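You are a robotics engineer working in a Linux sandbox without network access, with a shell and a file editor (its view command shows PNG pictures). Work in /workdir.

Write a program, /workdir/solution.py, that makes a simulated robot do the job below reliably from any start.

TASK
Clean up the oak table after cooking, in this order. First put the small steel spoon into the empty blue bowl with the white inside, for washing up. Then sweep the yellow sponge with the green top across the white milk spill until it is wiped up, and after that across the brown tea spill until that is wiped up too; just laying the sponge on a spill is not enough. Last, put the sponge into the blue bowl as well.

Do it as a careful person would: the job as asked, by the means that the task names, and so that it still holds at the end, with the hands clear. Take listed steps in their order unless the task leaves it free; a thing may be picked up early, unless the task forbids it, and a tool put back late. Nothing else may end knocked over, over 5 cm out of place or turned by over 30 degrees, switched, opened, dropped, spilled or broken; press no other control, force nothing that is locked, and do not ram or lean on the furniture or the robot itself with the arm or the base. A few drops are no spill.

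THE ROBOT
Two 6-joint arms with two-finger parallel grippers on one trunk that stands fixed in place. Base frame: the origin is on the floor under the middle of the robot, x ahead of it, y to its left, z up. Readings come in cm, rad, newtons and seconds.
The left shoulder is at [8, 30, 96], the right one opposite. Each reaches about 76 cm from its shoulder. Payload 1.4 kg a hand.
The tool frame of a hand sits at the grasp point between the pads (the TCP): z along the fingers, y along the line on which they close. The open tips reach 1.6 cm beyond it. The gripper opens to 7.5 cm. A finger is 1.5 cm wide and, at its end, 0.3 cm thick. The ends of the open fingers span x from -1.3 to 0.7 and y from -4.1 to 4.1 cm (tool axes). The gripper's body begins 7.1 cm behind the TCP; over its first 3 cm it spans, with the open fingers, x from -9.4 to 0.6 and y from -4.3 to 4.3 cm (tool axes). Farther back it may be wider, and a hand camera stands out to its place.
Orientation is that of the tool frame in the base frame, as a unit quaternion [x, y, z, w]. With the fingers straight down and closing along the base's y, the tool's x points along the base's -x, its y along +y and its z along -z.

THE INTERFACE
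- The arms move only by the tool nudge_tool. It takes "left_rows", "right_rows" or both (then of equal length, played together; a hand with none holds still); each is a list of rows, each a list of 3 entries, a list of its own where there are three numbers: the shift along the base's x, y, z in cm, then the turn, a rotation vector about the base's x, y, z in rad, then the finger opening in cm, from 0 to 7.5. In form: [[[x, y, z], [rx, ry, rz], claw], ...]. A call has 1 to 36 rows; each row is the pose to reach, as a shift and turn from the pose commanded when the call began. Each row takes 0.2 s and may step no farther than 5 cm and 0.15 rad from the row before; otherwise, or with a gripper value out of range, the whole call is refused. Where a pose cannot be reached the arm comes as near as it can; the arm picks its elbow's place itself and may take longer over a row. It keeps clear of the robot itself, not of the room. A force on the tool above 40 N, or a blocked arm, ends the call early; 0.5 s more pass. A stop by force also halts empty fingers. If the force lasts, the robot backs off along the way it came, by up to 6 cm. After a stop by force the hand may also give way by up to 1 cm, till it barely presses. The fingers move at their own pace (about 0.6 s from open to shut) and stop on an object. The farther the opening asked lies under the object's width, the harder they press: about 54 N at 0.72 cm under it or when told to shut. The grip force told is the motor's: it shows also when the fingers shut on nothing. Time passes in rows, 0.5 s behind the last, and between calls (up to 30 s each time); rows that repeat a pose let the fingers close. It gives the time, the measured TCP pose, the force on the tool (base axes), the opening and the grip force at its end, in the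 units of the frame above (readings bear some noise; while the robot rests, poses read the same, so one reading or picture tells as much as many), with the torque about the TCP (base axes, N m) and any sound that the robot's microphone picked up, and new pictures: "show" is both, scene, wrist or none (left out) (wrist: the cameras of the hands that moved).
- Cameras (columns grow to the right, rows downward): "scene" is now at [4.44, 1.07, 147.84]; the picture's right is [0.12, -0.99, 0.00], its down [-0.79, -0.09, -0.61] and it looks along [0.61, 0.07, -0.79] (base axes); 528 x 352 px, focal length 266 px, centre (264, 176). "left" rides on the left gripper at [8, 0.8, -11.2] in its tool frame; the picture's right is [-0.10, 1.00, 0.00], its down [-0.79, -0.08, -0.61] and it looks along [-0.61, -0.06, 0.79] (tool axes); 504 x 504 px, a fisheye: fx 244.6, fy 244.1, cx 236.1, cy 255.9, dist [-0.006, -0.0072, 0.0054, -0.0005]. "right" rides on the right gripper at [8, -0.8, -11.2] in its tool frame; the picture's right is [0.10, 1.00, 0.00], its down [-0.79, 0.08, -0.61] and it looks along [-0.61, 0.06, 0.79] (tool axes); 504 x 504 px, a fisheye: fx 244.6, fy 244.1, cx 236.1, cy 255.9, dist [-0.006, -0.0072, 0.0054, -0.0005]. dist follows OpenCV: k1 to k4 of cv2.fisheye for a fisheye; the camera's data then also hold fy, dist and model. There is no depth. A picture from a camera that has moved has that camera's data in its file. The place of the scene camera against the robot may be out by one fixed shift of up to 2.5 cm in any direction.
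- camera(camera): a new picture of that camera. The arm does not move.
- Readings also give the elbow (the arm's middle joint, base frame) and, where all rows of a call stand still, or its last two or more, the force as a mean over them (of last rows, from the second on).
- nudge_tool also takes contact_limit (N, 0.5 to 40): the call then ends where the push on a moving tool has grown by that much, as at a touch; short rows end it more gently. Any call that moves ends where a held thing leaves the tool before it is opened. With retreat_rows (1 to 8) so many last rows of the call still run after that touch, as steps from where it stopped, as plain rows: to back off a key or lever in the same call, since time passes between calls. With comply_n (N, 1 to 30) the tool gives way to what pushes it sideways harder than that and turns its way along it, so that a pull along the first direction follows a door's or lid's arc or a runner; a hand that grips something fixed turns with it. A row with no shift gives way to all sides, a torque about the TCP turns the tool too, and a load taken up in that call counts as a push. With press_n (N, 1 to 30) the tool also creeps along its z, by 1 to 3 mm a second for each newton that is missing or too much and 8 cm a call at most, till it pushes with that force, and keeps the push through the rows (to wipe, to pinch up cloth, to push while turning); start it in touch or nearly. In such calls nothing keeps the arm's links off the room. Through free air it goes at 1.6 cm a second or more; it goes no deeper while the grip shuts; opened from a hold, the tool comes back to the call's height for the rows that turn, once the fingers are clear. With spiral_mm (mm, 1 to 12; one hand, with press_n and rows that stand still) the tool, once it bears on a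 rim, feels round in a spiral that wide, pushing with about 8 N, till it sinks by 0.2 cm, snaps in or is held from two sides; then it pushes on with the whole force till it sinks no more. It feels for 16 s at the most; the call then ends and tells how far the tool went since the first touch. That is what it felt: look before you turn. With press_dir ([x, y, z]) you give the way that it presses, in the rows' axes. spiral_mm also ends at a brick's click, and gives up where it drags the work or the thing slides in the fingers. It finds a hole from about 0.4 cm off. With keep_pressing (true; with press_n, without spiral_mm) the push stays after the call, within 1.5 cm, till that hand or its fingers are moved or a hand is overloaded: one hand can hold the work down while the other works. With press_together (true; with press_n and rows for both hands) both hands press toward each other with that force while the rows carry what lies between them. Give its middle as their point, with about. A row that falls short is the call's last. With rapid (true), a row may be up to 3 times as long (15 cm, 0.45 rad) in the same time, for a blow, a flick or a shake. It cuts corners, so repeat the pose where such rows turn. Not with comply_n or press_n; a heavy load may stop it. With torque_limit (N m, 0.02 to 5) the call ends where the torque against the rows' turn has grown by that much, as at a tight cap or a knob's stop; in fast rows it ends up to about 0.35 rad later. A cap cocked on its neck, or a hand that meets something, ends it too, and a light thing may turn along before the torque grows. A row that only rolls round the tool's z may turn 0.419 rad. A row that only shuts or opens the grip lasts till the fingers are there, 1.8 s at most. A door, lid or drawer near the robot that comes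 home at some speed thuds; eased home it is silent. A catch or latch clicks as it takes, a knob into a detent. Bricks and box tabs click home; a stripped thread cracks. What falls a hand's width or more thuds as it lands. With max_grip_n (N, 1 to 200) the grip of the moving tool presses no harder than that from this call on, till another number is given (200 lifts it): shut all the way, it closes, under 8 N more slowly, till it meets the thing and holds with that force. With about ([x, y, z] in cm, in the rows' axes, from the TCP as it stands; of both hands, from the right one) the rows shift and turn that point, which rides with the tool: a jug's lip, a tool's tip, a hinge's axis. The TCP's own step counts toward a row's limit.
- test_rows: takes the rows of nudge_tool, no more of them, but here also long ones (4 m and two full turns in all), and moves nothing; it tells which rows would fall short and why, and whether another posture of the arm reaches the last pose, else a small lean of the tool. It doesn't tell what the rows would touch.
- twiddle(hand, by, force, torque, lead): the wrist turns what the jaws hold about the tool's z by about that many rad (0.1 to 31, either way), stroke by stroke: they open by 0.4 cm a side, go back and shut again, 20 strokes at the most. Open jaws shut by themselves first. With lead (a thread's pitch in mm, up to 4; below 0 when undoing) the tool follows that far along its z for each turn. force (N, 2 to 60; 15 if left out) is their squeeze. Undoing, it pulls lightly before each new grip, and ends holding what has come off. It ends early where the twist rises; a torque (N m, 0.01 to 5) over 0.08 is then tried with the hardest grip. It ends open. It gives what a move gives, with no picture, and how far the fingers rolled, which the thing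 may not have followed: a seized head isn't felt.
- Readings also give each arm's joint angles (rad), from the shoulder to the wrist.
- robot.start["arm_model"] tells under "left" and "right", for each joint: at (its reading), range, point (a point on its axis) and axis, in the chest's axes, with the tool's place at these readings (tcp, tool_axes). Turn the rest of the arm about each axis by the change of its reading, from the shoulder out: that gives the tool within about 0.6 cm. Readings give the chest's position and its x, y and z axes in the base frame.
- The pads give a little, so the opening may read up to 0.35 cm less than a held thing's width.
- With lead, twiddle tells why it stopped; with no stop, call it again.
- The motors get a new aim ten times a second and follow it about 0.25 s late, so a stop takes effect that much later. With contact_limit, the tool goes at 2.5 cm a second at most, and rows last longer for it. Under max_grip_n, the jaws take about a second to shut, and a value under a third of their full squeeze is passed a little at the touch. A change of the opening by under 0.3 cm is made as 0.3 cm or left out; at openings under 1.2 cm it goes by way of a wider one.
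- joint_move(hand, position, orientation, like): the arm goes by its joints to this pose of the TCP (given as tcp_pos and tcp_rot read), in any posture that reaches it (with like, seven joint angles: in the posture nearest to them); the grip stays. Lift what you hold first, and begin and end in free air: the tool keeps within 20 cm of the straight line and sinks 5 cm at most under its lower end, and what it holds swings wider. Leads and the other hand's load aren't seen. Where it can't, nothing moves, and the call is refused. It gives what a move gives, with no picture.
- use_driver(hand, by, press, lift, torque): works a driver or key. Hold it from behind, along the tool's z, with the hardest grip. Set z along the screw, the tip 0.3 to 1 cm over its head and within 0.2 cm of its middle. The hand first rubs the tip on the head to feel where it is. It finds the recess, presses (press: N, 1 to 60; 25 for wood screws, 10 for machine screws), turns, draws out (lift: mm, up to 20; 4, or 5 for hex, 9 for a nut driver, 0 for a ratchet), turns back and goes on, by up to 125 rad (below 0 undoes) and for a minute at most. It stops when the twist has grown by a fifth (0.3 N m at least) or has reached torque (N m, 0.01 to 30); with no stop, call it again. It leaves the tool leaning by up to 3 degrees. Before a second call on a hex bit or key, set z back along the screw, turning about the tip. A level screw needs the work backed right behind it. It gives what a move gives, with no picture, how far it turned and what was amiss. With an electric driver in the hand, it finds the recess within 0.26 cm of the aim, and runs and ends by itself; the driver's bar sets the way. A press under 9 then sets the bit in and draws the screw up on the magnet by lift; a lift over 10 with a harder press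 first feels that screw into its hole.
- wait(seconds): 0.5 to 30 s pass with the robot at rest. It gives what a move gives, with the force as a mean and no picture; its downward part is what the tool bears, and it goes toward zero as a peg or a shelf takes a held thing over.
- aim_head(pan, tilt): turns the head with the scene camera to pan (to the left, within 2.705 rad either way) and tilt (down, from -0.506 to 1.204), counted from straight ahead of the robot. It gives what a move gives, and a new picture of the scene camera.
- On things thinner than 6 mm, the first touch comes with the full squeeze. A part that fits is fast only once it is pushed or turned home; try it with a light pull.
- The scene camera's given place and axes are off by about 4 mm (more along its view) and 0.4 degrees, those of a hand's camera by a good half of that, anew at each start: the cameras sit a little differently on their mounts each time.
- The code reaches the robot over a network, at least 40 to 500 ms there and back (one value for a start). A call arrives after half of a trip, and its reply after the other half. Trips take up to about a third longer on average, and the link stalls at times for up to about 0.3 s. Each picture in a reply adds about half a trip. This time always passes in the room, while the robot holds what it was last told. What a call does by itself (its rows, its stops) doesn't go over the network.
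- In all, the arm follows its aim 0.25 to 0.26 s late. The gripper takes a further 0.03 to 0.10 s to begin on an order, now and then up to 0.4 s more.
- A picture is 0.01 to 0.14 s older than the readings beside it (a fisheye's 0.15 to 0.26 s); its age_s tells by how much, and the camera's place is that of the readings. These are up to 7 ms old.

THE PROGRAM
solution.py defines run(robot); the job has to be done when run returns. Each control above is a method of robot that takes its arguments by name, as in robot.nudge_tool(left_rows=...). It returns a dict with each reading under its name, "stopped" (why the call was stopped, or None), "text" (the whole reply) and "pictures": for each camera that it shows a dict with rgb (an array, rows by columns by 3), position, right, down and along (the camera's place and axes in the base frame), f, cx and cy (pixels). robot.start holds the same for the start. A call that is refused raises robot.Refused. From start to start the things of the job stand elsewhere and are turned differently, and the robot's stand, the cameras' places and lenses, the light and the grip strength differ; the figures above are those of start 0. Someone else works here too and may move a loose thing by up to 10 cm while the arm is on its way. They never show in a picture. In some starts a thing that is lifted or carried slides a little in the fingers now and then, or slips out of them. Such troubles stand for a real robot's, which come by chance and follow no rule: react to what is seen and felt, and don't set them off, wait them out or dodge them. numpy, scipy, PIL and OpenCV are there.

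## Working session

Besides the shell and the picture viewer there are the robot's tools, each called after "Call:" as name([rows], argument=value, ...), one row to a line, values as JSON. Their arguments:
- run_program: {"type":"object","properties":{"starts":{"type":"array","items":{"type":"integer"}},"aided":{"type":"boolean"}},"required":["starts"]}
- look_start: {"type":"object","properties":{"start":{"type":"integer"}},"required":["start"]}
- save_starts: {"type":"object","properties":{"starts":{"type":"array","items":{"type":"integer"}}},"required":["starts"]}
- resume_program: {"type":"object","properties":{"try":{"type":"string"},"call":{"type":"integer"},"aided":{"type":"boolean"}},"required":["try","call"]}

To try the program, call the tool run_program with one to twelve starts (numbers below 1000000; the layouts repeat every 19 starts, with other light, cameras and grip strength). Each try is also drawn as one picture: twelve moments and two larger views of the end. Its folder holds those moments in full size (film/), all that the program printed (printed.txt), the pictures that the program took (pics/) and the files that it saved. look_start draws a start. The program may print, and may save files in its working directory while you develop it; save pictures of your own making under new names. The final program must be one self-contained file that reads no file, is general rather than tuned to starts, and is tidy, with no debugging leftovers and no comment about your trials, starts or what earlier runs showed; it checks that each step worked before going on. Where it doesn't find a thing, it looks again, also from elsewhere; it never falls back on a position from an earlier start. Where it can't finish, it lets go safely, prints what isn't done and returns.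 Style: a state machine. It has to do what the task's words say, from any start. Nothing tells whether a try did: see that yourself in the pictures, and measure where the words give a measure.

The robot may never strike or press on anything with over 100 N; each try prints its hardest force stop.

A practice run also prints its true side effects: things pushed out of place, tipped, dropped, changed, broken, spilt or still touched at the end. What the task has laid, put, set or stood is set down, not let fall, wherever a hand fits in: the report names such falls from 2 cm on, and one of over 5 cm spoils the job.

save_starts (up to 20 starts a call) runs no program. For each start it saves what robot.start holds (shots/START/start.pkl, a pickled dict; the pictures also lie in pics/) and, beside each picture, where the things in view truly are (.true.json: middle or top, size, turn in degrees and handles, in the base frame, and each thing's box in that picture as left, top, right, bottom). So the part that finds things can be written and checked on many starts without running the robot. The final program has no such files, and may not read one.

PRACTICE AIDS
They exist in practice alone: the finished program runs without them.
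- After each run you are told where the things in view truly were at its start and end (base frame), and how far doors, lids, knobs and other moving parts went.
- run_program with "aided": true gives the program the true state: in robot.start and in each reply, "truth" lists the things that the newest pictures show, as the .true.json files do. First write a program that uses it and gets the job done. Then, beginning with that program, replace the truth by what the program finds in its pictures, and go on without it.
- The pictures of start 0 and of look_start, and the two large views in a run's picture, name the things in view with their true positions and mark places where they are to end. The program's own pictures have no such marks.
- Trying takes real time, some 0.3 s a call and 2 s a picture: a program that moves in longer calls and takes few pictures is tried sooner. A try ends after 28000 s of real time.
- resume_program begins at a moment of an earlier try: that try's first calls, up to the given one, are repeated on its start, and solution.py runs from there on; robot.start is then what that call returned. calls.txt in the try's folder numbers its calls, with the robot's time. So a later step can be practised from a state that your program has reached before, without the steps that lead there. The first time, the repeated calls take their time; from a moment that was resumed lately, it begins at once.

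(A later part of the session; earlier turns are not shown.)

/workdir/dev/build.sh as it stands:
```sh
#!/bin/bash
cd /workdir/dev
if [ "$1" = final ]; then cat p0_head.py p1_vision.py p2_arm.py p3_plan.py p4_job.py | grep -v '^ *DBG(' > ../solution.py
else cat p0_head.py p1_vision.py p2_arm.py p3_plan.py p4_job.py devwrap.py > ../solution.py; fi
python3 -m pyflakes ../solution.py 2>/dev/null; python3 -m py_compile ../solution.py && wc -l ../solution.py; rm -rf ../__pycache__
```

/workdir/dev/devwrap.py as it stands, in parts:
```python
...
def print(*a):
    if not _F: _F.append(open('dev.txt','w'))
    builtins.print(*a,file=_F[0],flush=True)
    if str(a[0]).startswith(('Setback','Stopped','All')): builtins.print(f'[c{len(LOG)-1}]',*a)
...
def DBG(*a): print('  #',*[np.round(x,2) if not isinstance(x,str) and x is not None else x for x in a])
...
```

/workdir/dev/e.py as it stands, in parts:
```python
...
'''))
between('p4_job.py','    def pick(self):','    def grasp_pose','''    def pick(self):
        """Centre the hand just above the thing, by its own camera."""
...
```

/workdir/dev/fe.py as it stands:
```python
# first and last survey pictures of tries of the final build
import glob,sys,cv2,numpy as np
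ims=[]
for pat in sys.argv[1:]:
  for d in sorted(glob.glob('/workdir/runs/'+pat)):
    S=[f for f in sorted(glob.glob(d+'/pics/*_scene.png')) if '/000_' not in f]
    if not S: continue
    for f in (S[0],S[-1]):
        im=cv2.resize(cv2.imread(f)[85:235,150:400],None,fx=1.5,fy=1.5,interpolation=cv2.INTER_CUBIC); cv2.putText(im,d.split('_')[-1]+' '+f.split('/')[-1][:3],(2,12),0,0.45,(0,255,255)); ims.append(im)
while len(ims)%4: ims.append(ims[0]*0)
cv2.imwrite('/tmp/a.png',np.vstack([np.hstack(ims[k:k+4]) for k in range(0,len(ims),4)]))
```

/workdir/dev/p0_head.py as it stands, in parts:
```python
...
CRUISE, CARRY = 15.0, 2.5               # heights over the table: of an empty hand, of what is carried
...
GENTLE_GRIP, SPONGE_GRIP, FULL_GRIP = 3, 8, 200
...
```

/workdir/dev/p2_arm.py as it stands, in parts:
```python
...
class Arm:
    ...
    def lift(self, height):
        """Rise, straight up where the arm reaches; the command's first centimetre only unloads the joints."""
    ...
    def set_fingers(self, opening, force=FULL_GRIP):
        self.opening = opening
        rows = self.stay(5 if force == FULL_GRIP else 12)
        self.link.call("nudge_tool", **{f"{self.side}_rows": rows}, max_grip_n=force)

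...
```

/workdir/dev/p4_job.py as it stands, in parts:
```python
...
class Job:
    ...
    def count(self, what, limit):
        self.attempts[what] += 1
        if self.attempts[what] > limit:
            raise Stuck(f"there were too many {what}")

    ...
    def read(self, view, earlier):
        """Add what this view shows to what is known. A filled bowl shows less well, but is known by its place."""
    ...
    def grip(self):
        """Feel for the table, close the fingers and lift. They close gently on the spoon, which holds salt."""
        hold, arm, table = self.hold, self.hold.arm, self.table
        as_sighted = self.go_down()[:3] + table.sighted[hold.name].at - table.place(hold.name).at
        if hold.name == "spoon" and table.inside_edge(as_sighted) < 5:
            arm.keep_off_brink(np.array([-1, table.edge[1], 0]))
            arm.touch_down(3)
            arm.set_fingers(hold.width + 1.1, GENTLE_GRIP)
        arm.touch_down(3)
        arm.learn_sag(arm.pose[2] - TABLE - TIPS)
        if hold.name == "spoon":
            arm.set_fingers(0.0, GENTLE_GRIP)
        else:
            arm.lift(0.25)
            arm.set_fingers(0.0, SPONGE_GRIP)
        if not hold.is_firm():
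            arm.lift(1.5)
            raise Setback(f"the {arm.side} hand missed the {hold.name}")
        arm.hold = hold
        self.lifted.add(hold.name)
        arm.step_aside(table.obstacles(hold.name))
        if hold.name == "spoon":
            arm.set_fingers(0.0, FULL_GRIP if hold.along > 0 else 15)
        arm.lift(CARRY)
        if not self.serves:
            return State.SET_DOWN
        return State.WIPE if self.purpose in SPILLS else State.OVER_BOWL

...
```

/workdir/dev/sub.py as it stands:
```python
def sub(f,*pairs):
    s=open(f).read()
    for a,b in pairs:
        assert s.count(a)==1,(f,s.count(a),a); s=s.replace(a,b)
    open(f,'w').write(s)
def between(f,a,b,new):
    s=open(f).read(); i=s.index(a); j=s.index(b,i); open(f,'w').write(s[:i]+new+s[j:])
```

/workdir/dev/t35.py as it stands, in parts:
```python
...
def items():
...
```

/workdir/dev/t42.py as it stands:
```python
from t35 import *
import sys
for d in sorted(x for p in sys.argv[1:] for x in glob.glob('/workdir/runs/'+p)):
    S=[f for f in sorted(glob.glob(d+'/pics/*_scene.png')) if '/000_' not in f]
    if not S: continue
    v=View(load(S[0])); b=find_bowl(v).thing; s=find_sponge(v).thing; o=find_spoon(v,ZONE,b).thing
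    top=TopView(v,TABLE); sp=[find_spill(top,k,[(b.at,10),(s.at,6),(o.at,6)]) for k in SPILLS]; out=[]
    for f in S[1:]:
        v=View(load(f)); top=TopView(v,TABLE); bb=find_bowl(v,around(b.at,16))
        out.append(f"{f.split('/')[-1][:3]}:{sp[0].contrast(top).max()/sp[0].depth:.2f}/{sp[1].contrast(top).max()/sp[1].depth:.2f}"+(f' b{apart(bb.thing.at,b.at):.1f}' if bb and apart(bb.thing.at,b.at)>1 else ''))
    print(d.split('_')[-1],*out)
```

Call:
run_program(starts=[88,89,90,91,92,93,94,95,96,97,98,99])

```text
start 88: the program ran to its end; ended at 320 s after 159 calls; force stops 0; side effects: none; picture: runs/045_start88/film.png
truly, at the start (base frame, cm): steel spice spoon middle [40.0, -13.1, 85.6], turned 153.0 degrees; cereal bowl middle [48.2, -33.6, 88.4], turned -63.0 degrees; sponge middle [39.6, 3.4, 86.6]; salt cup middle [60.6, 35.2, 86.8], turned -90.0 degrees; red chilli powder cup middle [64.0, 28.3, 86.8], turned -90.0 degrees; round steel masala box middle [66.1, 34.3, 86.7], turned -90.0 degrees; turmeric cup middle [64.8, 41.1, 86.8], turned -90.0 degrees; coriander powder cup middle [70.7, 29.6, 86.8], turned -90.0 degrees; dry mango powder cup middle [70.6, 37.0, 86.8], turned -90.0 degrees; long dried red chilli middle [68.9, -31.5, 85.5], turned -90.0 degrees; wooden tikki presser middle [63.0, -53.5, 90.8], turned -90.0 degrees; hob's higher key middle [75.0, 52.5, 90.8], slid to -0.0 (shut 0.0, open 0.2)
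truly, at the end (base frame, cm): steel spice spoon middle [45.4, -33.2, 89.6], turned 174.0 degrees; cereal bowl middle [48.2, -33.6, 88.4], turned -63.0 degrees; sponge middle [48.8, -33.8, 90.5]; salt cup middle [60.6, 35.2, 86.8], turned -90.0 degrees; wooden tikki presser middle [63.0, -53.5, 90.8], turned -90.0 degrees; turmeric cup middle [64.8, 41.1, 86.8], turned -90.0 degrees; red chilli powder cup middle [64.0, 28.3, 86.8], turned -90.0 degrees; round steel masala box middle [66.1, 34.3, 86.7], turned -90.0 degrees
truly, parts that move: hob's higher key slides from 0 (shut) to 2 (open) mm: -0 at the start, -0 to -0 on the way, -0 at the end
Setback: the spoon has moved.
All is done.

start 89: the program ran to its end; ended at 277 s after 149 calls; force stops 0; side effects: none; picture: runs/045_start89/film.png
truly, at the start (base frame, cm): steel spice spoon middle [34.5, -15.1, 85.6], turned -100.0 degrees; cereal bowl middle [52.2, -23.3, 88.4], turned 54.0 degrees; sponge middle [41.6, 13.4, 86.6]; salt cup middle [65.6, 45.2, 86.8], turned -90.0 degrees; red chilli powder cup middle [69.0, 38.3, 86.8], turned -90.0 degrees; round steel masala box middle [71.1, 44.3, 86.7], turned -90.0 degrees; turmeric cup middle [69.8, 51.1, 86.8], turned -90.0 degrees; coriander powder cup middle [75.7, 39.6, 86.8], turned -90.0 degrees; wooden tikki presser middle [68.0, -43.5, 90.8], turned -90.0 degrees; dry mango powder cup middle [75.6, 47.0, 86.8], turned -90.0 degrees; long dried red chilli middle [73.9, -21.5, 85.5], turned -90.0 degrees
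truly, at the end (base frame, cm): steel spice spoon middle [49.2, -24.0, 89.6], turned -166.0 degrees; cereal bowl middle [52.2, -23.3, 88.4], turned 54.0 degrees; sponge middle [52.7, -23.3, 90.4]; salt cup middle [65.6, 45.2, 86.8], turned -90.0 degrees; wooden tikki presser middle [68.0, -43.5, 90.8], turned -90.0 degrees; red chilli powder cup middle [69.0, 38.3, 86.8], turned -90.0 degrees
All is done.

start 90: the program ran to its end; ended at 311 s after 156 calls; force stops 0; side effects: none; picture: runs/045_start90/film.png
truly, at the start (base frame, cm): steel spice spoon middle [38.2, -5.5, 85.6], turned -146.0 degrees; cereal bowl middle [51.7, -32.5, 88.4], turned 101.0 degrees; sponge middle [39.6, 17.0, 86.6]; salt cup middle [60.6, 40.2, 86.8], turned -90.0 degrees; red chilli powder cup middle [64.0, 33.3, 86.8], turned -90.0 degrees; round steel masala box middle [66.1, 39.3, 86.7], turned -90.0 degrees; turmeric cup middle [64.8, 46.1, 86.8], turned -90.0 degrees; coriander powder cup middle [70.7, 34.6, 86.8], turned -90.0 degrees; dry mango powder cup middle [70.6, 42.0, 86.8], turned -90.0 degrees; wooden tikki presser middle [63.0, -48.5, 90.8], turned -90.0 degrees; long dried red chilli middle [68.9, -26.5, 85.5], turned -90.0 degrees; hob's higher key middle [75.0, 57.5, 90.8], slid to -0.0 (shut 0.0, open 0.2)
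truly, at the end (base frame, cm): steel spice spoon middle [48.8, -32.3, 89.6], turned 176.0 degrees; cereal bowl middle [51.7, -32.5, 88.4], turned 101.0 degrees; sponge middle [52.0, -32.8, 90.4]; salt cup middle [60.6, 40.2, 86.8], turned -90.0 degrees; wooden tikki presser middle [63.0, -48.5, 90.8], turned -90.0 degrees; turmeric cup middle [64.8, 46.1, 86.8], turned -90.0 degrees; red chilli powder cup middle [64.0, 33.3, 86.8], turned -90.0 degrees; round steel masala box middle [66.1, 39.3, 86.7], turned -90.0 degrees
truly, parts that move: hob's higher key slides from 0 (shut) to 2 (open) mm: -0 at the start, -0 to -0 on the way, -0 at the end
Setback: the right hand does not see the spoon.
All is done.

start 91: the program ran to its end; ended at 379 s after 169 calls; force stops 0; side effects: none; picture: runs/045_start91/film.png
truly, at the start (base frame, cm): steel spice spoon middle [34.2, -5.9, 85.6], turned -81.0 degrees; cereal bowl middle [59.9, -25.7, 88.4], turned 93.0 degrees; sponge middle [45.7, 21.2, 86.6]; salt cup middle [65.6, 40.2, 86.8], turned -90.0 degrees; red chilli powder cup middle [69.0, 33.3, 86.8], turned -90.0 degrees; round steel masala box middle [71.1, 39.3, 86.7], turned -90.0 degrees; wooden tikki presser middle [68.0, -48.5, 90.8], turned -90.0 degrees; long dried red chilli middle [73.9, -26.5, 85.5], turned -90.0 degrees; turmeric cup middle [69.8, 46.1, 86.8], turned -90.0 degrees; coriander powder cup middle [75.7, 34.6, 86.8], turned -90.0 degrees; dry mango powder cup middle [75.6, 42.0, 86.8], turned -90.0 degrees
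truly, at the end (base frame, cm): steel spice spoon middle [56.8, -26.4, 89.6], turned -165.0 degrees; cereal bowl middle [59.9, -25.7, 88.4], turned 93.0 degrees; sponge middle [60.8, -25.9, 90.7]; salt cup middle [65.6, 40.2, 86.8], turned -90.0 degrees; wooden tikki presser middle [68.0, -48.5, 90.8], turned -90.0 degrees; turmeric cup middle [69.8, 46.1, 86.8], turned -90.0 degrees
Setback: the spoon slipped out of the right hand.
All is done.

start 92: the program ran to its end; ended at 336 s after 155 calls; force stops 0; side effects: none; picture: runs/045_start92/film.png
truly, at the start (base frame, cm): steel spice spoon middle [41.9, -7.7, 85.6], turned 108.0 degrees; cereal bowl middle [49.6, -30.2, 88.4], turned 36.0 degrees; sponge middle [47.7, 24.0, 86.6]; salt cup middle [70.6, 45.2, 86.8], turned -90.0 degrees; red chilli powder cup middle [74.0, 38.3, 86.8], turned -90.0 degrees; round steel masala box middle [76.1, 44.3, 86.7], turned -90.0 degrees; turmeric cup middle [74.8, 51.1, 86.8], turned -90.0 degrees; coriander powder cup middle [80.7, 39.6, 86.8], turned -90.0 degrees; dry mango powder cup middle [80.6, 47.0, 86.8], turned -90.0 degrees; wooden tikki presser middle [73.0, -43.5, 90.8], turned -90.0 degrees
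truly, at the end (base frame, cm): steel spice spoon middle [52.6, -30.1, 89.6], turned 0.0 degrees; cereal bowl middle [49.6, -30.2, 88.4], turned 36.0 degrees; sponge middle [49.7, -30.1, 90.3]
All is done.

start 93: the program ran to its end; ended at 384 s after 177 calls; force stops 0; side effects: none; picture: runs/045_start93/film.png
truly, at the start (base frame, cm): steel spice spoon middle [62.1, -11.0, 85.6], turned -2.0 degrees; cereal bowl middle [49.2, -25.5, 88.4], turned -9.0 degrees; sponge middle [40.8, 3.7, 86.6]; salt cup middle [70.6, 40.2, 86.8], turned -90.0 degrees; red chilli powder cup middle [74.0, 33.3, 86.8], turned -90.0 degrees; round steel masala box middle [76.1, 39.3, 86.7], turned -90.0 degrees; turmeric cup middle [74.8, 46.1, 86.8], turned -90.0 degrees; coriander powder cup middle [80.7, 34.6, 86.8], turned -90.0 degrees; dry mango powder cup middle [80.6, 42.0, 86.8], turned -90.0 degrees
truly, at the end (base frame, cm): steel spice spoon middle [52.1, -25.0, 89.6], turned 13.0 degrees; cereal bowl middle [49.2, -25.5, 88.4], turned -8.0 degrees; sponge middle [49.2, -25.5, 90.3]
Setback: the spoon has moved.
All is done.

start 94: the program ran to its end; ended at 302 s after 148 calls; force stops 0; side effects: none; picture: runs/045_start94/film.png
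truly, at the start (base frame, cm): steel spice spoon middle [35.1, 4.2, 85.6], turned 78.0 degrees; cereal bowl middle [46.8, -42.5, 88.4], turned -61.0 degrees; sponge middle [47.6, -5.5, 86.6]; salt cup middle [65.6, 35.2, 86.8], turned -90.0 degrees; red chilli powder cup middle [69.0, 28.3, 86.8], turned -90.0 degrees; round steel masala box middle [71.1, 34.3, 86.7], turned -90.0 degrees; turmeric cup middle [69.8, 41.1, 86.8], turned -90.0 degrees; coriander powder cup middle [75.7, 29.6, 86.8], turned -90.0 degrees; dry mango powder cup middle [75.6, 37.0, 86.8], turned -90.0 degrees; long dried red chilli middle [73.9, -31.5, 85.5], turned -90.0 degrees; wooden tikki presser middle [68.0, -53.5, 90.8], turned -90.0 degrees
truly, at the end (base frame, cm): steel spice spoon middle [49.7, -43.6, 89.6], turned -21.0 degrees; cereal bowl middle [46.8, -42.5, 88.4], turned -61.0 degrees; sponge middle [46.9, -42.6, 90.3]; salt cup middle [65.6, 35.2, 86.8], turned -90.0 degrees; wooden tikki presser middle [68.0, -53.5, 90.8], turned -90.0 degrees
All is done.

start 95: the program ran to its end; ended at 310 s after 146 calls; force stops 0; side effects: none; picture: runs/045_start95/film.png
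truly, at the start (base frame, cm): steel spice spoon middle [43.5, 3.7, 85.6], turned 16.0 degrees; cereal bowl middle [50.5, -25.2, 88.4], turned -78.0 degrees; sponge middle [48.3, 24.6, 86.6]; salt cup middle [70.6, 45.2, 86.8], turned -90.0 degrees; red chilli powder cup middle [74.0, 38.3, 86.8], turned -90.0 degrees; round steel masala box middle [76.1, 44.3, 86.7], turned -90.0 degrees; turmeric cup middle [74.8, 51.1, 86.8], turned -90.0 degrees; coriander powder cup middle [80.7, 39.6, 86.8], turned -90.0 degrees; dry mango powder cup middle [80.6, 47.0, 86.8], turned -90.0 degrees; wooden tikki presser middle [73.0, -43.5, 90.8], turned -90.0 degrees
truly, at the end (base frame, cm): steel spice spoon middle [53.5, -25.1, 89.6], turned -1.0 degrees; cereal bowl middle [50.5, -25.2, 88.4], turned -78.0 degrees; sponge middle [50.4, -25.5, 90.3]
All is done.

start 96: the program ran to its end; ended at 342 s after 162 calls; force stops 0; side effects: none; picture: runs/045_start96/film.png
truly, at the start (base frame, cm): steel spice spoon middle [42.8, -6.2, 85.6], turned -39.0 degrees; cereal bowl middle [51.2, -28.6, 88.4], turned -109.0 degrees; sponge middle [33.8, 10.6, 86.6]; salt cup middle [60.6, 40.2, 86.8], turned -90.0 degrees; red chilli powder cup middle [64.0, 33.3, 86.8], turned -90.0 degrees; round steel masala box middle [66.1, 39.3, 86.7], turned -90.0 degrees; turmeric cup middle [64.8, 46.1, 86.8], turned -90.0 degrees; coriander powder cup middle [70.7, 34.6, 86.8], turned -90.0 degrees; dry mango powder cup middle [70.6, 42.0, 86.8], turned -90.0 degrees; wooden tikki presser middle [63.0, -48.5, 90.8], turned -90.0 degrees; long dried red chilli middle [68.9, -26.5, 85.5], turned -90.0 degrees; boiled stubby yellow arbi middle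 [74.6, 6.2, 86.6]; boiled plump grey arbi middle [74.7, 3.4, 86.7]; hob's higher key middle [75.0, 57.5, 90.8], slid to -0.0 (shut 0.0, open 0.2)
truly, at the end (base frame, cm): steel spice spoon middle [54.4, -28.4, 89.7], turned 7.0 degrees; cereal bowl middle [51.2, -28.6, 88.4], turned -109.0 degrees; sponge middle [51.4, -28.6, 90.2]; salt cup middle [60.6, 40.2, 86.8], turned -90.0 degrees; wooden tikki presser middle [63.0, -48.5, 90.8], turned -90.0 degrees; turmeric cup middle [64.8, 46.1, 86.8], turned -90.0 degrees; red chilli powder cup middle [64.0, 33.3, 86.8], turned -90.0 degrees; round steel masala box middle [66.1, 39.3, 86.7], turned -90.0 degrees
truly, parts that move: hob's higher key slides from 0 (shut) to 2 (open) mm: -0 at the start, -0 to -0 on the way, -0 at the end
Setback: the spoon slipped out of the right hand.
All is done.

start 97: the program ran to its end; ended at 309 s after 147 calls; force stops 0; side effects: none; picture: runs/045_start97/film.png
truly, at the start (base frame, cm): steel spice spoon middle [42.7, -1.5, 85.6], turned -88.0 degrees; cereal bowl middle [54.5, -30.2, 88.4], turned 159.0 degrees; sponge middle [44.7, 24.4, 86.6]; wooden tikki presser middle [73.0, -43.5, 90.8], turned -90.0 degrees; long dried red chilli middle [78.9, -21.5, 85.5], turned -90.0 degrees; salt cup middle [70.6, 45.2, 86.8], turned -90.0 degrees; red chilli powder cup middle [74.0, 38.3, 86.8], turned -90.0 degrees
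truly, at the end (base frame, cm): steel spice spoon middle [51.4, -30.2, 89.6], turned -180.0 degrees; cereal bowl middle [54.5, -30.2, 88.4], turned 159.0 degrees; sponge middle [55.1, -30.4, 90.5]
All is done.

start 98: the program ran to its end; ended at 270 s after 149 calls; force stops 0; side effects: none; picture: runs/045_start98/film.png
truly, at the start (base frame, cm): steel spice spoon middle [50.9, -16.4, 85.6], turned -53.0 degrees; cereal bowl middle [51.2, -34.6, 88.4], turned -33.0 degrees; sponge middle [44.0, 5.8, 86.6]; salt cup middle [65.6, 40.2, 86.8], turned -90.0 degrees; red chilli powder cup middle [69.0, 33.3, 86.8], turned -90.0 degrees; round steel masala box middle [71.1, 39.3, 86.7], turned -90.0 degrees; turmeric cup middle [69.8, 46.1, 86.8], turned -90.0 degrees; coriander powder cup middle [75.7, 34.6, 86.8], turned -90.0 degrees; dry mango powder cup middle [75.6, 42.0, 86.8], turned -90.0 degrees; wooden tikki presser middle [68.0, -48.5, 90.8], turned -90.0 degrees; long dried red chilli middle [73.9, -26.5, 85.5], turned -90.0 degrees
truly, at the end (base frame, cm): steel spice spoon middle [54.2, -35.0, 89.6], turned -8.0 degrees; cereal bowl middle [51.2, -34.6, 88.4], turned -33.0 degrees; sponge middle [51.3, -34.6, 90.3]; salt cup middle [65.6, 40.2, 86.8], turned -90.0 degrees; wooden tikki presser middle [68.0, -48.5, 90.8], turned -90.0 degrees
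All is done.

start 99: the program ran to its end; ended at 272 s after 149 calls; force stops 0; side effects: none; picture: runs/045_start99/film.png
truly, at the start (base frame, cm): steel spice spoon middle [38.1, -3.8, 85.6], turned -100.0 degrees; cereal bowl middle [51.9, -22.2, 88.4], turned -80.0 degrees; sponge middle [43.1, 15.6, 86.6]; salt cup middle [65.6, 45.2, 86.8], turned -90.0 degrees; red chilli powder cup middle [69.0, 38.3, 86.8], turned -90.0 degrees; round steel masala box middle [71.1, 44.3, 86.7], turned -90.0 degrees; turmeric cup middle [69.8, 51.1, 86.8], turned -90.0 degrees; coriander powder cup middle [75.7, 39.6, 86.8], turned -90.0 degrees; wooden tikki presser middle [68.0, -43.5, 90.8], turned -90.0 degrees; dry mango powder cup middle [75.6, 47.0, 86.8], turned -90.0 degrees; long dried red chilli middle [73.9, -21.5, 85.5], turned -90.0 degrees
truly, at the end (base frame, cm): steel spice spoon middle [49.2, -22.8, 89.5], turned -167.0 degrees; cereal bowl middle [51.9, -22.2, 88.4], turned -80.0 degrees; sponge middle [52.4, -22.3, 90.4]; salt cup middle [65.6, 45.2, 86.8], turned -90.0 degrees; wooden tikki presser middle [68.0, -43.5, 90.8], turned -90.0 degrees; red chilli powder cup middle [69.0, 38.3, 86.8], turned -90.0 degrees
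All is done.
```

```bash
cd /workdir/dev; python3 fe.py '045_*'; python3 t42.py '045_*'
```

```text
start88 016:0.99/1.13 052:1.02/1.11 109:0.12/0.83 163:0.12/0.17 191:0.13/0.18
start89 040:1.02/1.08 095:0.09/0.88 148:0.11/0.13 179:0.09/0.12
start90 017:1.04/1.17 051:1.03/1.19 105:0.10/1.01 158:0.09/0.18 188:0.13/0.22
start91 032:1.03/1.06 072:1.02/1.21 123:0.14/0.83 175:0.15/0.15 202:0.15/0.20
start92 044:1.01/1.04 101:0.08/0.85 157:0.10/0.05 188:0.09/0.10
start93 018:1.00/0.78 047:0.99/0.86 080:1.00/0.83 134:0.13/0.84 184:0.14/0.25 213:0.13/0.29
start94 038:1.04/1.08 097:0.13/0.84 149:0.14/0.14 177:0.15/0.12
start95 041:1.00/1.12 099:0.10/1.11 149:0.09/0.11 178:0.10/0.12
start96 026:1.01/0.80 061:1.00/0.79 111:0.11/0.79 163:2.60/0.25 194:0.12/0.25
start97 039:1.01/1.06 098:0.15/0.92 151:0.13/0.17 179:0.16/0.12
start98 038:1.00/1.05 095:0.14/0.84 149:0.14/0.12 179:0.14/0.13
start99 037:1.01/1.16 095:0.12/0.89 149:0.12/0.19 178:0.12/0.17
```

View /tmp/a.png

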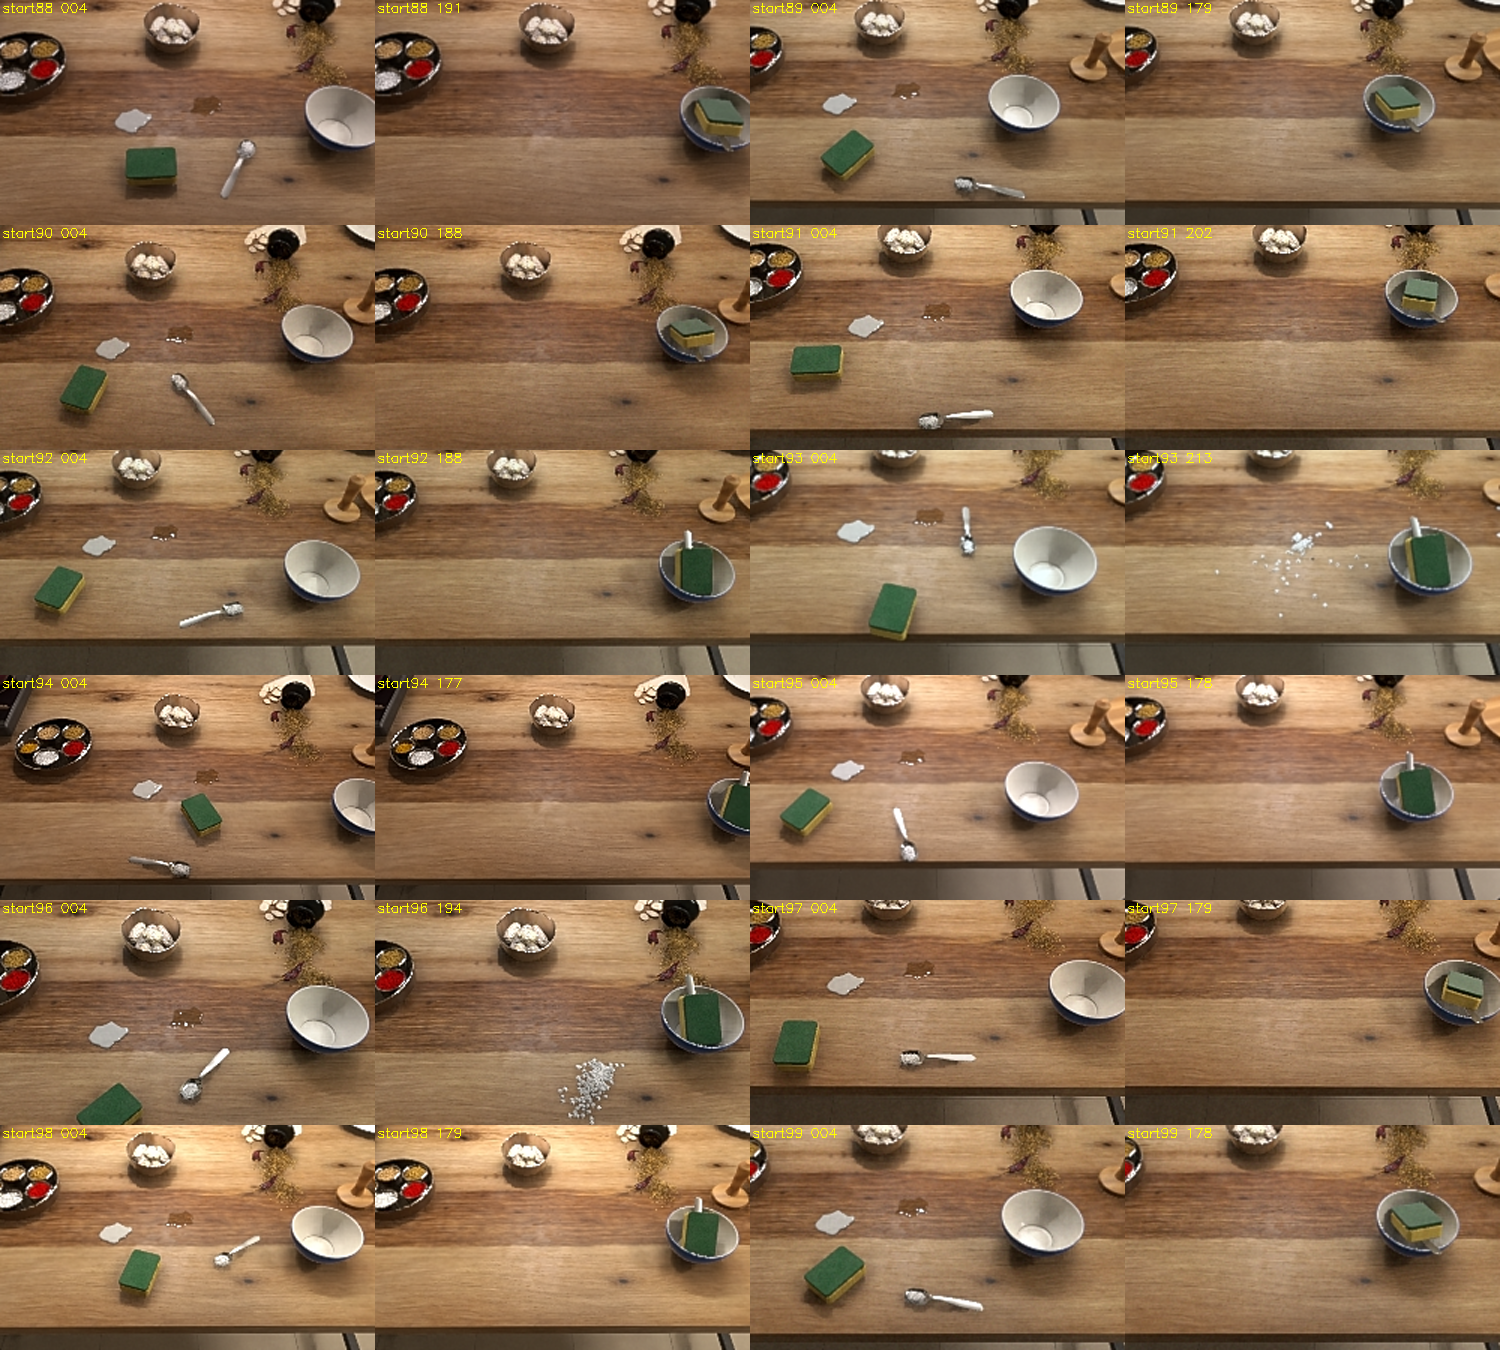

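```bash
cd /workdir/runs; ls 045_start93/pics/*.png | head -14 | xargs -n1 basename | tr '\n' ' '; echo; ls 045_start96/pics/*.png | head -9 | xargs -n1 basename | tr '\n' ' '; echo; sed -n 1,32p 045_start96/calls.txt | tr '\n' ';'; python3 -c "
import cv2,numpy as np
def S(d,n): return cv2.resize(cv2.imread(f'045_start{d}/pics/{n}_scene.png')[100:220,230:380],None,fx=3,fy=3,interpolation=cv2.INTER_CUBIC)
cv2.imwrite('/tmp/a.png',np.vstack([np.hstack([S(93,'018'),S(93,'047'),S(93,'080')]),np.hstack([S(96,'026'),S(96,'061'),S(91,'032')])]))"
```

```text
000_left.png 000_right.png 000_scene.png 004_scene.png 007_right.png 012_right.png 018_scene.png 021_right.png 025_right.png 047_scene.png 050_right.png 052_right.png 066_right.png 071_right.png 
000_left.png 000_right.png 000_scene.png 004_scene.png 007_right.png 012_right.png 026_scene.png 029_right.png 034_right.png 
1 4.0 s nudge_tool;2 7.2 s nudge_tool;3 8.5 s aim_head;4 16.7 s nudge_tool;5 16.9 s camera;6 19.5 s nudge_tool;7 20.6 s nudge_tool;8 22.1 s nudge_tool;9 22.4 s camera;10 25.3 s nudge_tool;11 26.5 s nudge_tool;12 27.6 s nudge_tool;13 29.9 s nudge_tool;14 35.3 s nudge_tool;15 37.0 s nudge_tool;16 38.8 s nudge_tool;17 41.5 s nudge_tool;18 47.7 s nudge_tool;19 48.9 s aim_head;20 57.0 s nudge_tool;21 57.2 s camera;22 61.2 s nudge_tool;23 62.3 s nudge_tool;24 63.2 s nudge_tool;25 63.5 s camera;26 68.2 s nudge_tool;27 69.5 s nudge_tool;28 70.8 s nudge_tool;29 71.9 s nudge_tool;30 74.2 s nudge_tool;31 79.5 s nudge_tool;32 81.3 s nudge_tool;
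```

View /tmp/a.png

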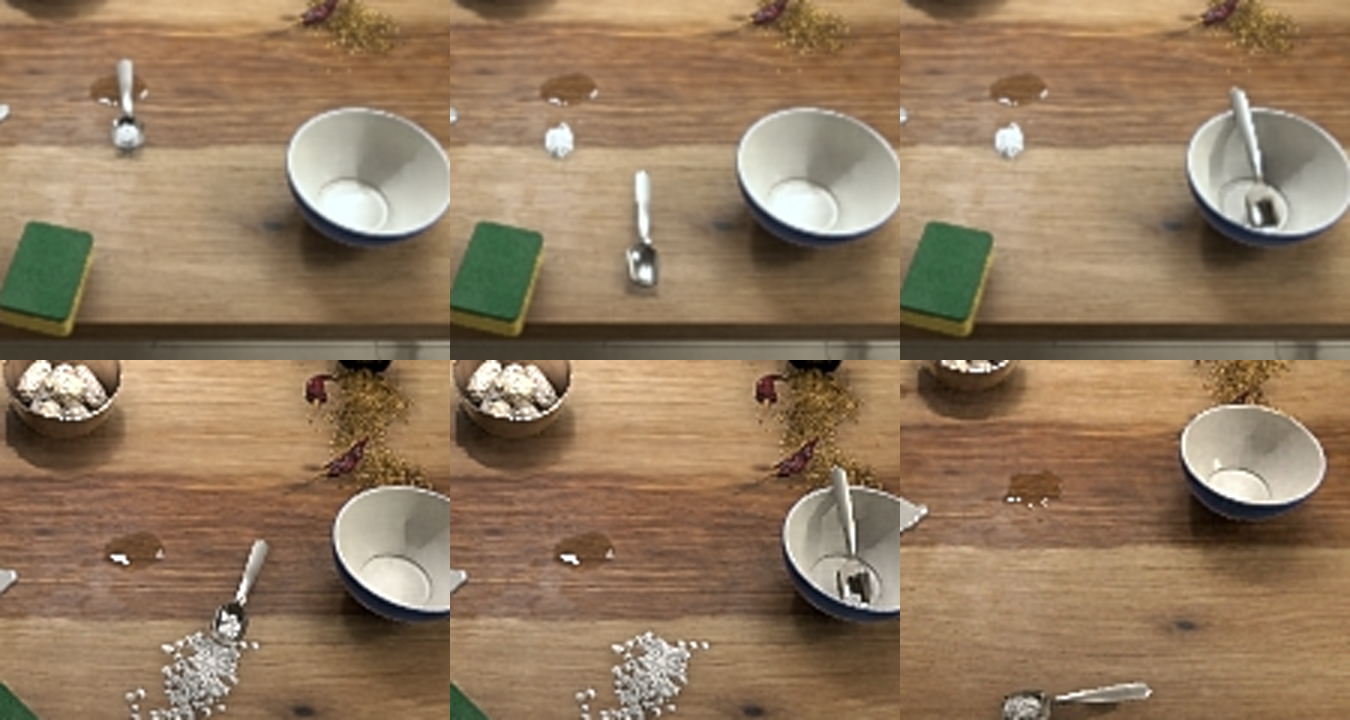

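```bash
cd /workdir/runs; python3 - <<'EOF'
import glob,collections,re,os
R=collections.defaultdict(list)
for d in sorted(glob.glob('0*_start*')):
    n=int(d[:3])
    if n<18 or n in(39,40,41,42,43,35,36,38): continue
    f=d+'/dev.txt' if os.path.exists(d+'/dev.txt') else d+'/printed.txt'
    s=open(f).read(); k=s.count('spoon slipped')
    first=''
    if k and 'STATE' in s: first='@carry%d'%s[:s.index('spoon slipped')].count('STATE grip')
    R[d.split('start')[1]].append(f'{n}:{k}{first}')
for s,v in R.items():
    if any(not x.endswith(':0') for x in v): print(s,v)
print(sum(len(v) for v in R.values()),len(R))
EOF
grep -B12 "spoon slipped" 044_start245/dev.txt | cut -c1-210; python3 -c "
import cv2,numpy as np
cv2.imwrite('/tmp/a.png',np.hstack([cv2.imread(f'045_start93/pics/{n}_right.png')[60:360,100:400] for n in('007','012','021','025')]))"
```

```text
74 ['18:0', '19:0', '20:1@carry2', '33:0']
75 ['18:0', '33:1@carry1']
85 ['26:1', '33:0']
209 ['34:1@carry1']
232 ['37:2@carry1']
245 ['44:1@carry1']
91 ['45:1']
96 ['45:1']
103 67
  # spoon score 0.76
  # look spoon [ 58.44 -15.42] 351.66 tilt 3.53 rise -0.61 sag 0.0 misfit 1.14
  look c25 spoon moved 0.1 err [ 0.34 -0.02] z85.6
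    c26 t72.7 r n5 d[0 0 0] -> [ 60.74 -16.    91.5 ] h-8 l34 F[1.0, 1.3, -0.9] j0.89 op4.49 g0.1  
STATE grip call 26 spoon
    c27 t74.0 r n2 d[-0.   0.2 -1.8] -> [ 60.69 -15.88  89.42] h-8 l35 F[8.0, 3.3, 0.0] j1.01 op4.49 g0.1  
    c28 t75.3 r n2 d[ 0.   0.1 -1.6] -> [ 60.72 -15.83  87.98] h-9 l35 F[6.2, 1.8, 0.9] j1.07 op4.49 g0.2  
    c29 t77.8 r n8 P d[0 0 0] -> [ 60.86 -15.83  87.24] h-9 l36 F[3.8, 1.6, 2.7] j1.12 op4.49 g0.9  
    c30 t83.5 r n12 d[0 0 0] -> [ 61.03 -15.84  87.26] h-9 l37 F[1.2, 0.4, 1.3] j1.14 op1.3 g7.0  
    c31 t85.0 r n3 d[0.9 0.5 0.5] -> [ 61.72 -15.45  87.77] h-9 l37 F[-6.8, -3.8, -0.8] j1.03 op1.3 g6.4  
    c32 t86.8 r n5 d[0 0 0] -> [ 62.   -15.46  88.14] h-9 l37 F[0.7, 0.0, -0.1] j1.02 op0.0 g11.6 stopped in row 4 (right hand): the held thing left the tool; the commanded pose is now the measured one 
    c33 t88.3 r n3 d[0.  0.  3.2] -> [ 61.86 -15.5   90.6 ] h-9 l37 F[-2.9, -1.4, -1.6] j0.93 op0.0 g11.3  
Setback: the spoon slipped out of the right hand.
```

View /tmp/a.png

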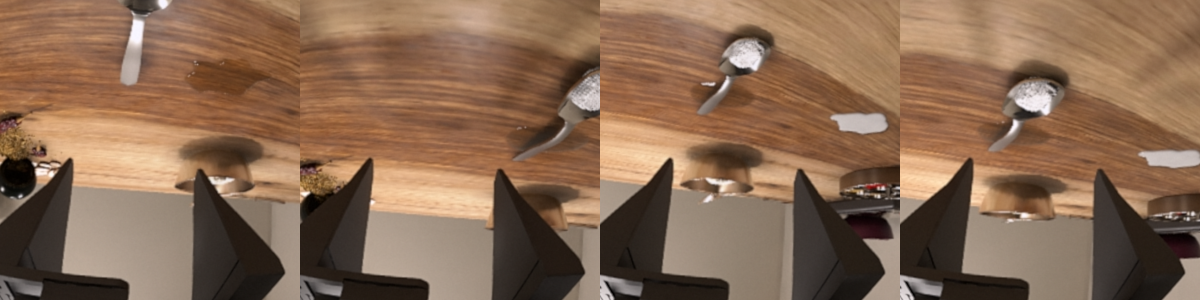

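```bash
cd /workdir/dev; python3 - <<'EOF'
exec(open('sub.py').read())
sub('p4_job.py',
('''            arm.set_fingers(0.0, GENTLE_GRIP)
        else:
''','''            arm.set_fingers(0.0, GENTLE_GRIP)
            arm.set_fingers(0.0, FULL_GRIP if hold.along > 0 else 15)
        else:
'''),
('''        if hold.name == "spoon":
            arm.set_fingers(0.0, FULL_GRIP if hold.along > 0 else 15)
        arm.lift(CARRY)
''','''        arm.lift(CARRY)
'''))
EOF
cd ../runs; for d in 020_start74 033_start75 034_start209 037_start232 042_start207; do echo $d; grep -B6 "spoon slipped" $d/dev.txt | grep "^    c" | sed 's/(right hand): the held.*//; s/  */ /g' | cut -c1-130 | tail -8; done; sed -n 14,22p 045_start91/calls.txt | tr '\n' ';'
```

```text
020_start74
 c31 t107.7 r n8 P d[0 0 0] -> [50.43 -8.04 87.05] h12 l20 F[1.8, 2.6, 5.2] j1.19 op4.46 g0.1 
 c32 t112.9 r n12 d[0 0 0] -> [50.56 -8.23 87.02] h12 l21 F[1.1, 1.7, 3.8] j1.19 op1.33 g4.2 
 c33 t114.5 r n5 d[0 0 0] -> [50.57 -8.27 87.01] h12 l21 F[-4.0, -1.5, 2.8] j1.19 op1.22 g51.7 
 c34 t115.7 r n3 d[0. 0. 3.2] -> [50.28 -8.46 88.92] h12 l19 F[-10.4, -3.6, -2.5] j1.11 op1.22 g51.6 
 c35 t117.2 r n15 d[ 2.5 -15.6 10.5] -> [ 50.72 -10.22 94.14] h12 l19 F[5.8, 1.9, 1.8] j0.91 op0.0 g39.0 stopped in row 4 
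033_start75
 c13 t37.2 r n12 d[0 0 0] -> [35.58 6.95 87.08] h77 l16 F[-1.7, -2.5, 3.4] j1.07 op2.39 g0.0 
 c14 t39.5 r n8 P d[0 0 0] -> [35.58 6.97 87.06] h77 l16 F[2.8, 3.1, 4.8] j1.07 op2.39 g0.1 
 c15 t43.2 r n12 d[0 0 0] -> [35.84 6.96 87.04] h77 l16 F[-0.9, -1.2, 4.6] j1.08 op1.3 g5.8 
 c16 t44.9 r n5 d[0 0 0] -> [35.87 6.96 87.04] h77 l16 F[-0.1, 0.0, 4.8] j1.08 op1.22 g48.1 
 c17 t46.1 r n3 d[0. 0. 3.2] -> [35.22 6.52 88.74] h77 l15 F[-4.1, -4.0, -2.5] j1.02 op1.22 g47.9 
 c18 t47.9 r n2 d[0. 0. 1.] -> [35.28 6.55 89.77] h76 l15 F[1.6, 1.2, 0.0] j0.97 op0.0 g43.7 stopped in row 2 
034_start209
 c15 t36.4 r n8 P d[0 0 0] -> [46.16 3.04 86.55] h10 l20 F[4.9, 4.2, 6.0] j0.92 op4.48 g0.1 
 c16 t41.7 r n12 d[0 0 0] -> [46.31 3.33 86.53] h10 l21 F[-4.0, -2.9, 2.1] j0.93 op1.32 g3.0 
 c17 t43.3 r n5 d[0 0 0] -> [46.32 3.33 86.53] h10 l21 F[-5.2, -4.5, 1.4] j0.93 op1.22 g46.8 
 c18 t44.9 r n5 d[0. 0. 3.2] -> [46. 3.04 88.5 ] h10 l19 F[-5.3, -5.5, -2.3] j0.82 op1.22 g46.3 
 c19 t47.6 r n33 d[ 8.1 -28.4 10.5] -> [51.55 -8.16 88.61] h10 l19 F[0.4, 0.9, 0.3] j0.98 op0.0 g37.3 stopped in row 8 
037_start232
 c28 t67.1 r n3 d[0. 0. 3.2] -> [ 36.23 -11.81 88.65] h81 l35 F[-1.2, 0.0, -3.2] j1.91 op0.96 g53.0 
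 c29 t68.3 r n2 d[0. 0. 1.2] -> [ 36.23 -11.7 89.78] h81 l35 F[-0.2, 1.0, -1.8] j1.89 op0.96 g52.6 
 c30 t71.0 r n15 d[ 10.6 -10. 9.8] -> [ 41.8 -15.82 97.64] h46 l35 F[-0.9, -0.7, 0.4] j1.82 op0.0 g37.6 stopped in row 8 
 c45 t103.5 r n8 P d[0 0 0] -> [ 37.45 -20.3 87.38] h55 l46 F[-0.5, -2.6, 6.9] j2.33 op2.32 g0.0 
 c46 t107.5 r n12 d[0 0 0] -> [ 37.81 -20.33 87.33] h55 l46 F[-0.8, 0.5, 4.2] j2.33 op1.02 g19.4 
 c47 t109.2 r n5 d[0 0 0] -> [ 37.81 -20.31 87.33] h55 l46 F[1.3, -0.3, 5.0] j2.33 op0.98 g51.9 
 c48 t110.5 r n3 d[0. 0. 3.2] -> [ 36.91 -20.25 89.17] h55 l45 F[0.4, -1.4, -3.4] j2.28 op0.98 g51.8 
 c49 t112.9 r n14 d[10. -1.6 10.6] -> [ 38.61 -20.66 97.77] h47 l45 F[1.0, -0.1, -0.1] j2.12 op0.0 g37.5 stopped in row 7 
042_start207
 c85 t321.9 r n12 d[0 0 0] -> [ 48.38 -18.08 86.8 ] h85 l11 F[-1.9, -0.1, 2.5] j1.34 op1.29 g5.5 
 c86 t324.2 r n7 d[-4.3 2.5 0.5] -> [ 44.86 -16.01 86.84] h85 l10 F[5.6, -0.4, 3.3] j1.50 op1.29 g5.9 
 c87 t326.0 r n5 d[0 0 0] -> [ 44.78 -16.01 86.85] h85 l10 F[4.5, 1.0, 2.4] j1.50 op1.2 g53.6 
 c88 t327.4 r n3 d[0. 0. 3.2] -> [ 43.43 -16.03 88.65] h85 l9 F[0.9, 0.1, -3.3] j1.44 op1.2 g53.4 
 c89 t329.6 r n19 d[ 4.8 -1.1 0.7] -> [ 43.67 -15.95 96.84] h86 l10 F[-1.6, 0.7, -0.3] j1.21 op0.0 g37.8 stopped in row 4 
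14 32.2 s nudge_tool;15 34.6 s nudge_tool;16 38.9 s nudge_tool;17 41.2 s nudge_tool;18 45.4 s nudge_tool;19 47.2 s nudge_tool;20 48.8 s nudge_tool;21 50.9 s nudge_tool;22 53.4 s nudge_tool;
```

```bash
cd /workdir/dev; ./build.sh final; awk 'length>120' ../solution.py; grep -c "DBG\|truth" ../solution.py; cp ../solution.py final_v3.txt; md5sum ../solution.py; sed -n '/def grip/,/# OVER_BOWL/p' ../solution.py
```

```text
1441 ../solution.py
0
157ff6b04779a98ca079e5952217cb29  ../solution.py
    def grip(self):
        """Feel for the table, close the fingers and lift. They close gently on the spoon, which holds salt."""
        hold, arm, table = self.hold, self.hold.arm, self.table
        as_sighted = self.go_down()[:3] + table.sighted[hold.name].at - table.place(hold.name).at
        if hold.name == "spoon" and table.inside_edge(as_sighted) < 5:
            arm.keep_off_brink(np.array([-1, table.edge[1], 0]))
            arm.touch_down(3)
            arm.set_fingers(hold.width + 1.1, GENTLE_GRIP)
        arm.touch_down(3)
        arm.learn_sag(arm.pose[2] - TABLE - TIPS)
        if hold.name == "spoon":
            arm.set_fingers(0.0, GENTLE_GRIP)
            arm.set_fingers(0.0, FULL_GRIP if hold.along > 0 else 15)
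        else:
            arm.lift(0.25)
            arm.set_fingers(0.0, SPONGE_GRIP)
        if not hold.is_firm():
            arm.lift(1.5)
            raise Setback(f"the {arm.side} hand missed the {hold.name}")
        arm.hold = hold
        self.lifted.add(hold.name)
        arm.step_aside(table.obstacles(hold.name))
        arm.lift(CARRY)
        if not self.serves:
            return State.SET_DOWN
        return State.WIPE if self.purpose in SPILLS else State.OVER_BOWL

    def go_down(self):
        """Bring the finger tips to just above the table beside the thing; gives that pose."""
        arm, goal = self.hold.arm, self.grasp_pose(TIPS + 1.2)
        if not arm.descend(goal, 0.4):
            raise Setback(f"the {arm.side} hand met something beside the {self.hold.name}")
        return goal

    # RAKE

    def rake(self):
        """Pull the spoon's handle out from beside the bowl."""
        hold, arm = self.hold, self.hold.arm
        away = bearing(self.table.place("spoon").yaw + hold.pull)
        self.go_down()
        arm.touch_down(2)
        arm.follow(arm.within_reach(raised(arm.pose + hand_poses(6.5 * away, 0.0, 0.0), 0.3)), 0.5, rest=3)
        self.let_go(arm, hold.spread)
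        return State.SURVEY

    # OVER_BOWL
```

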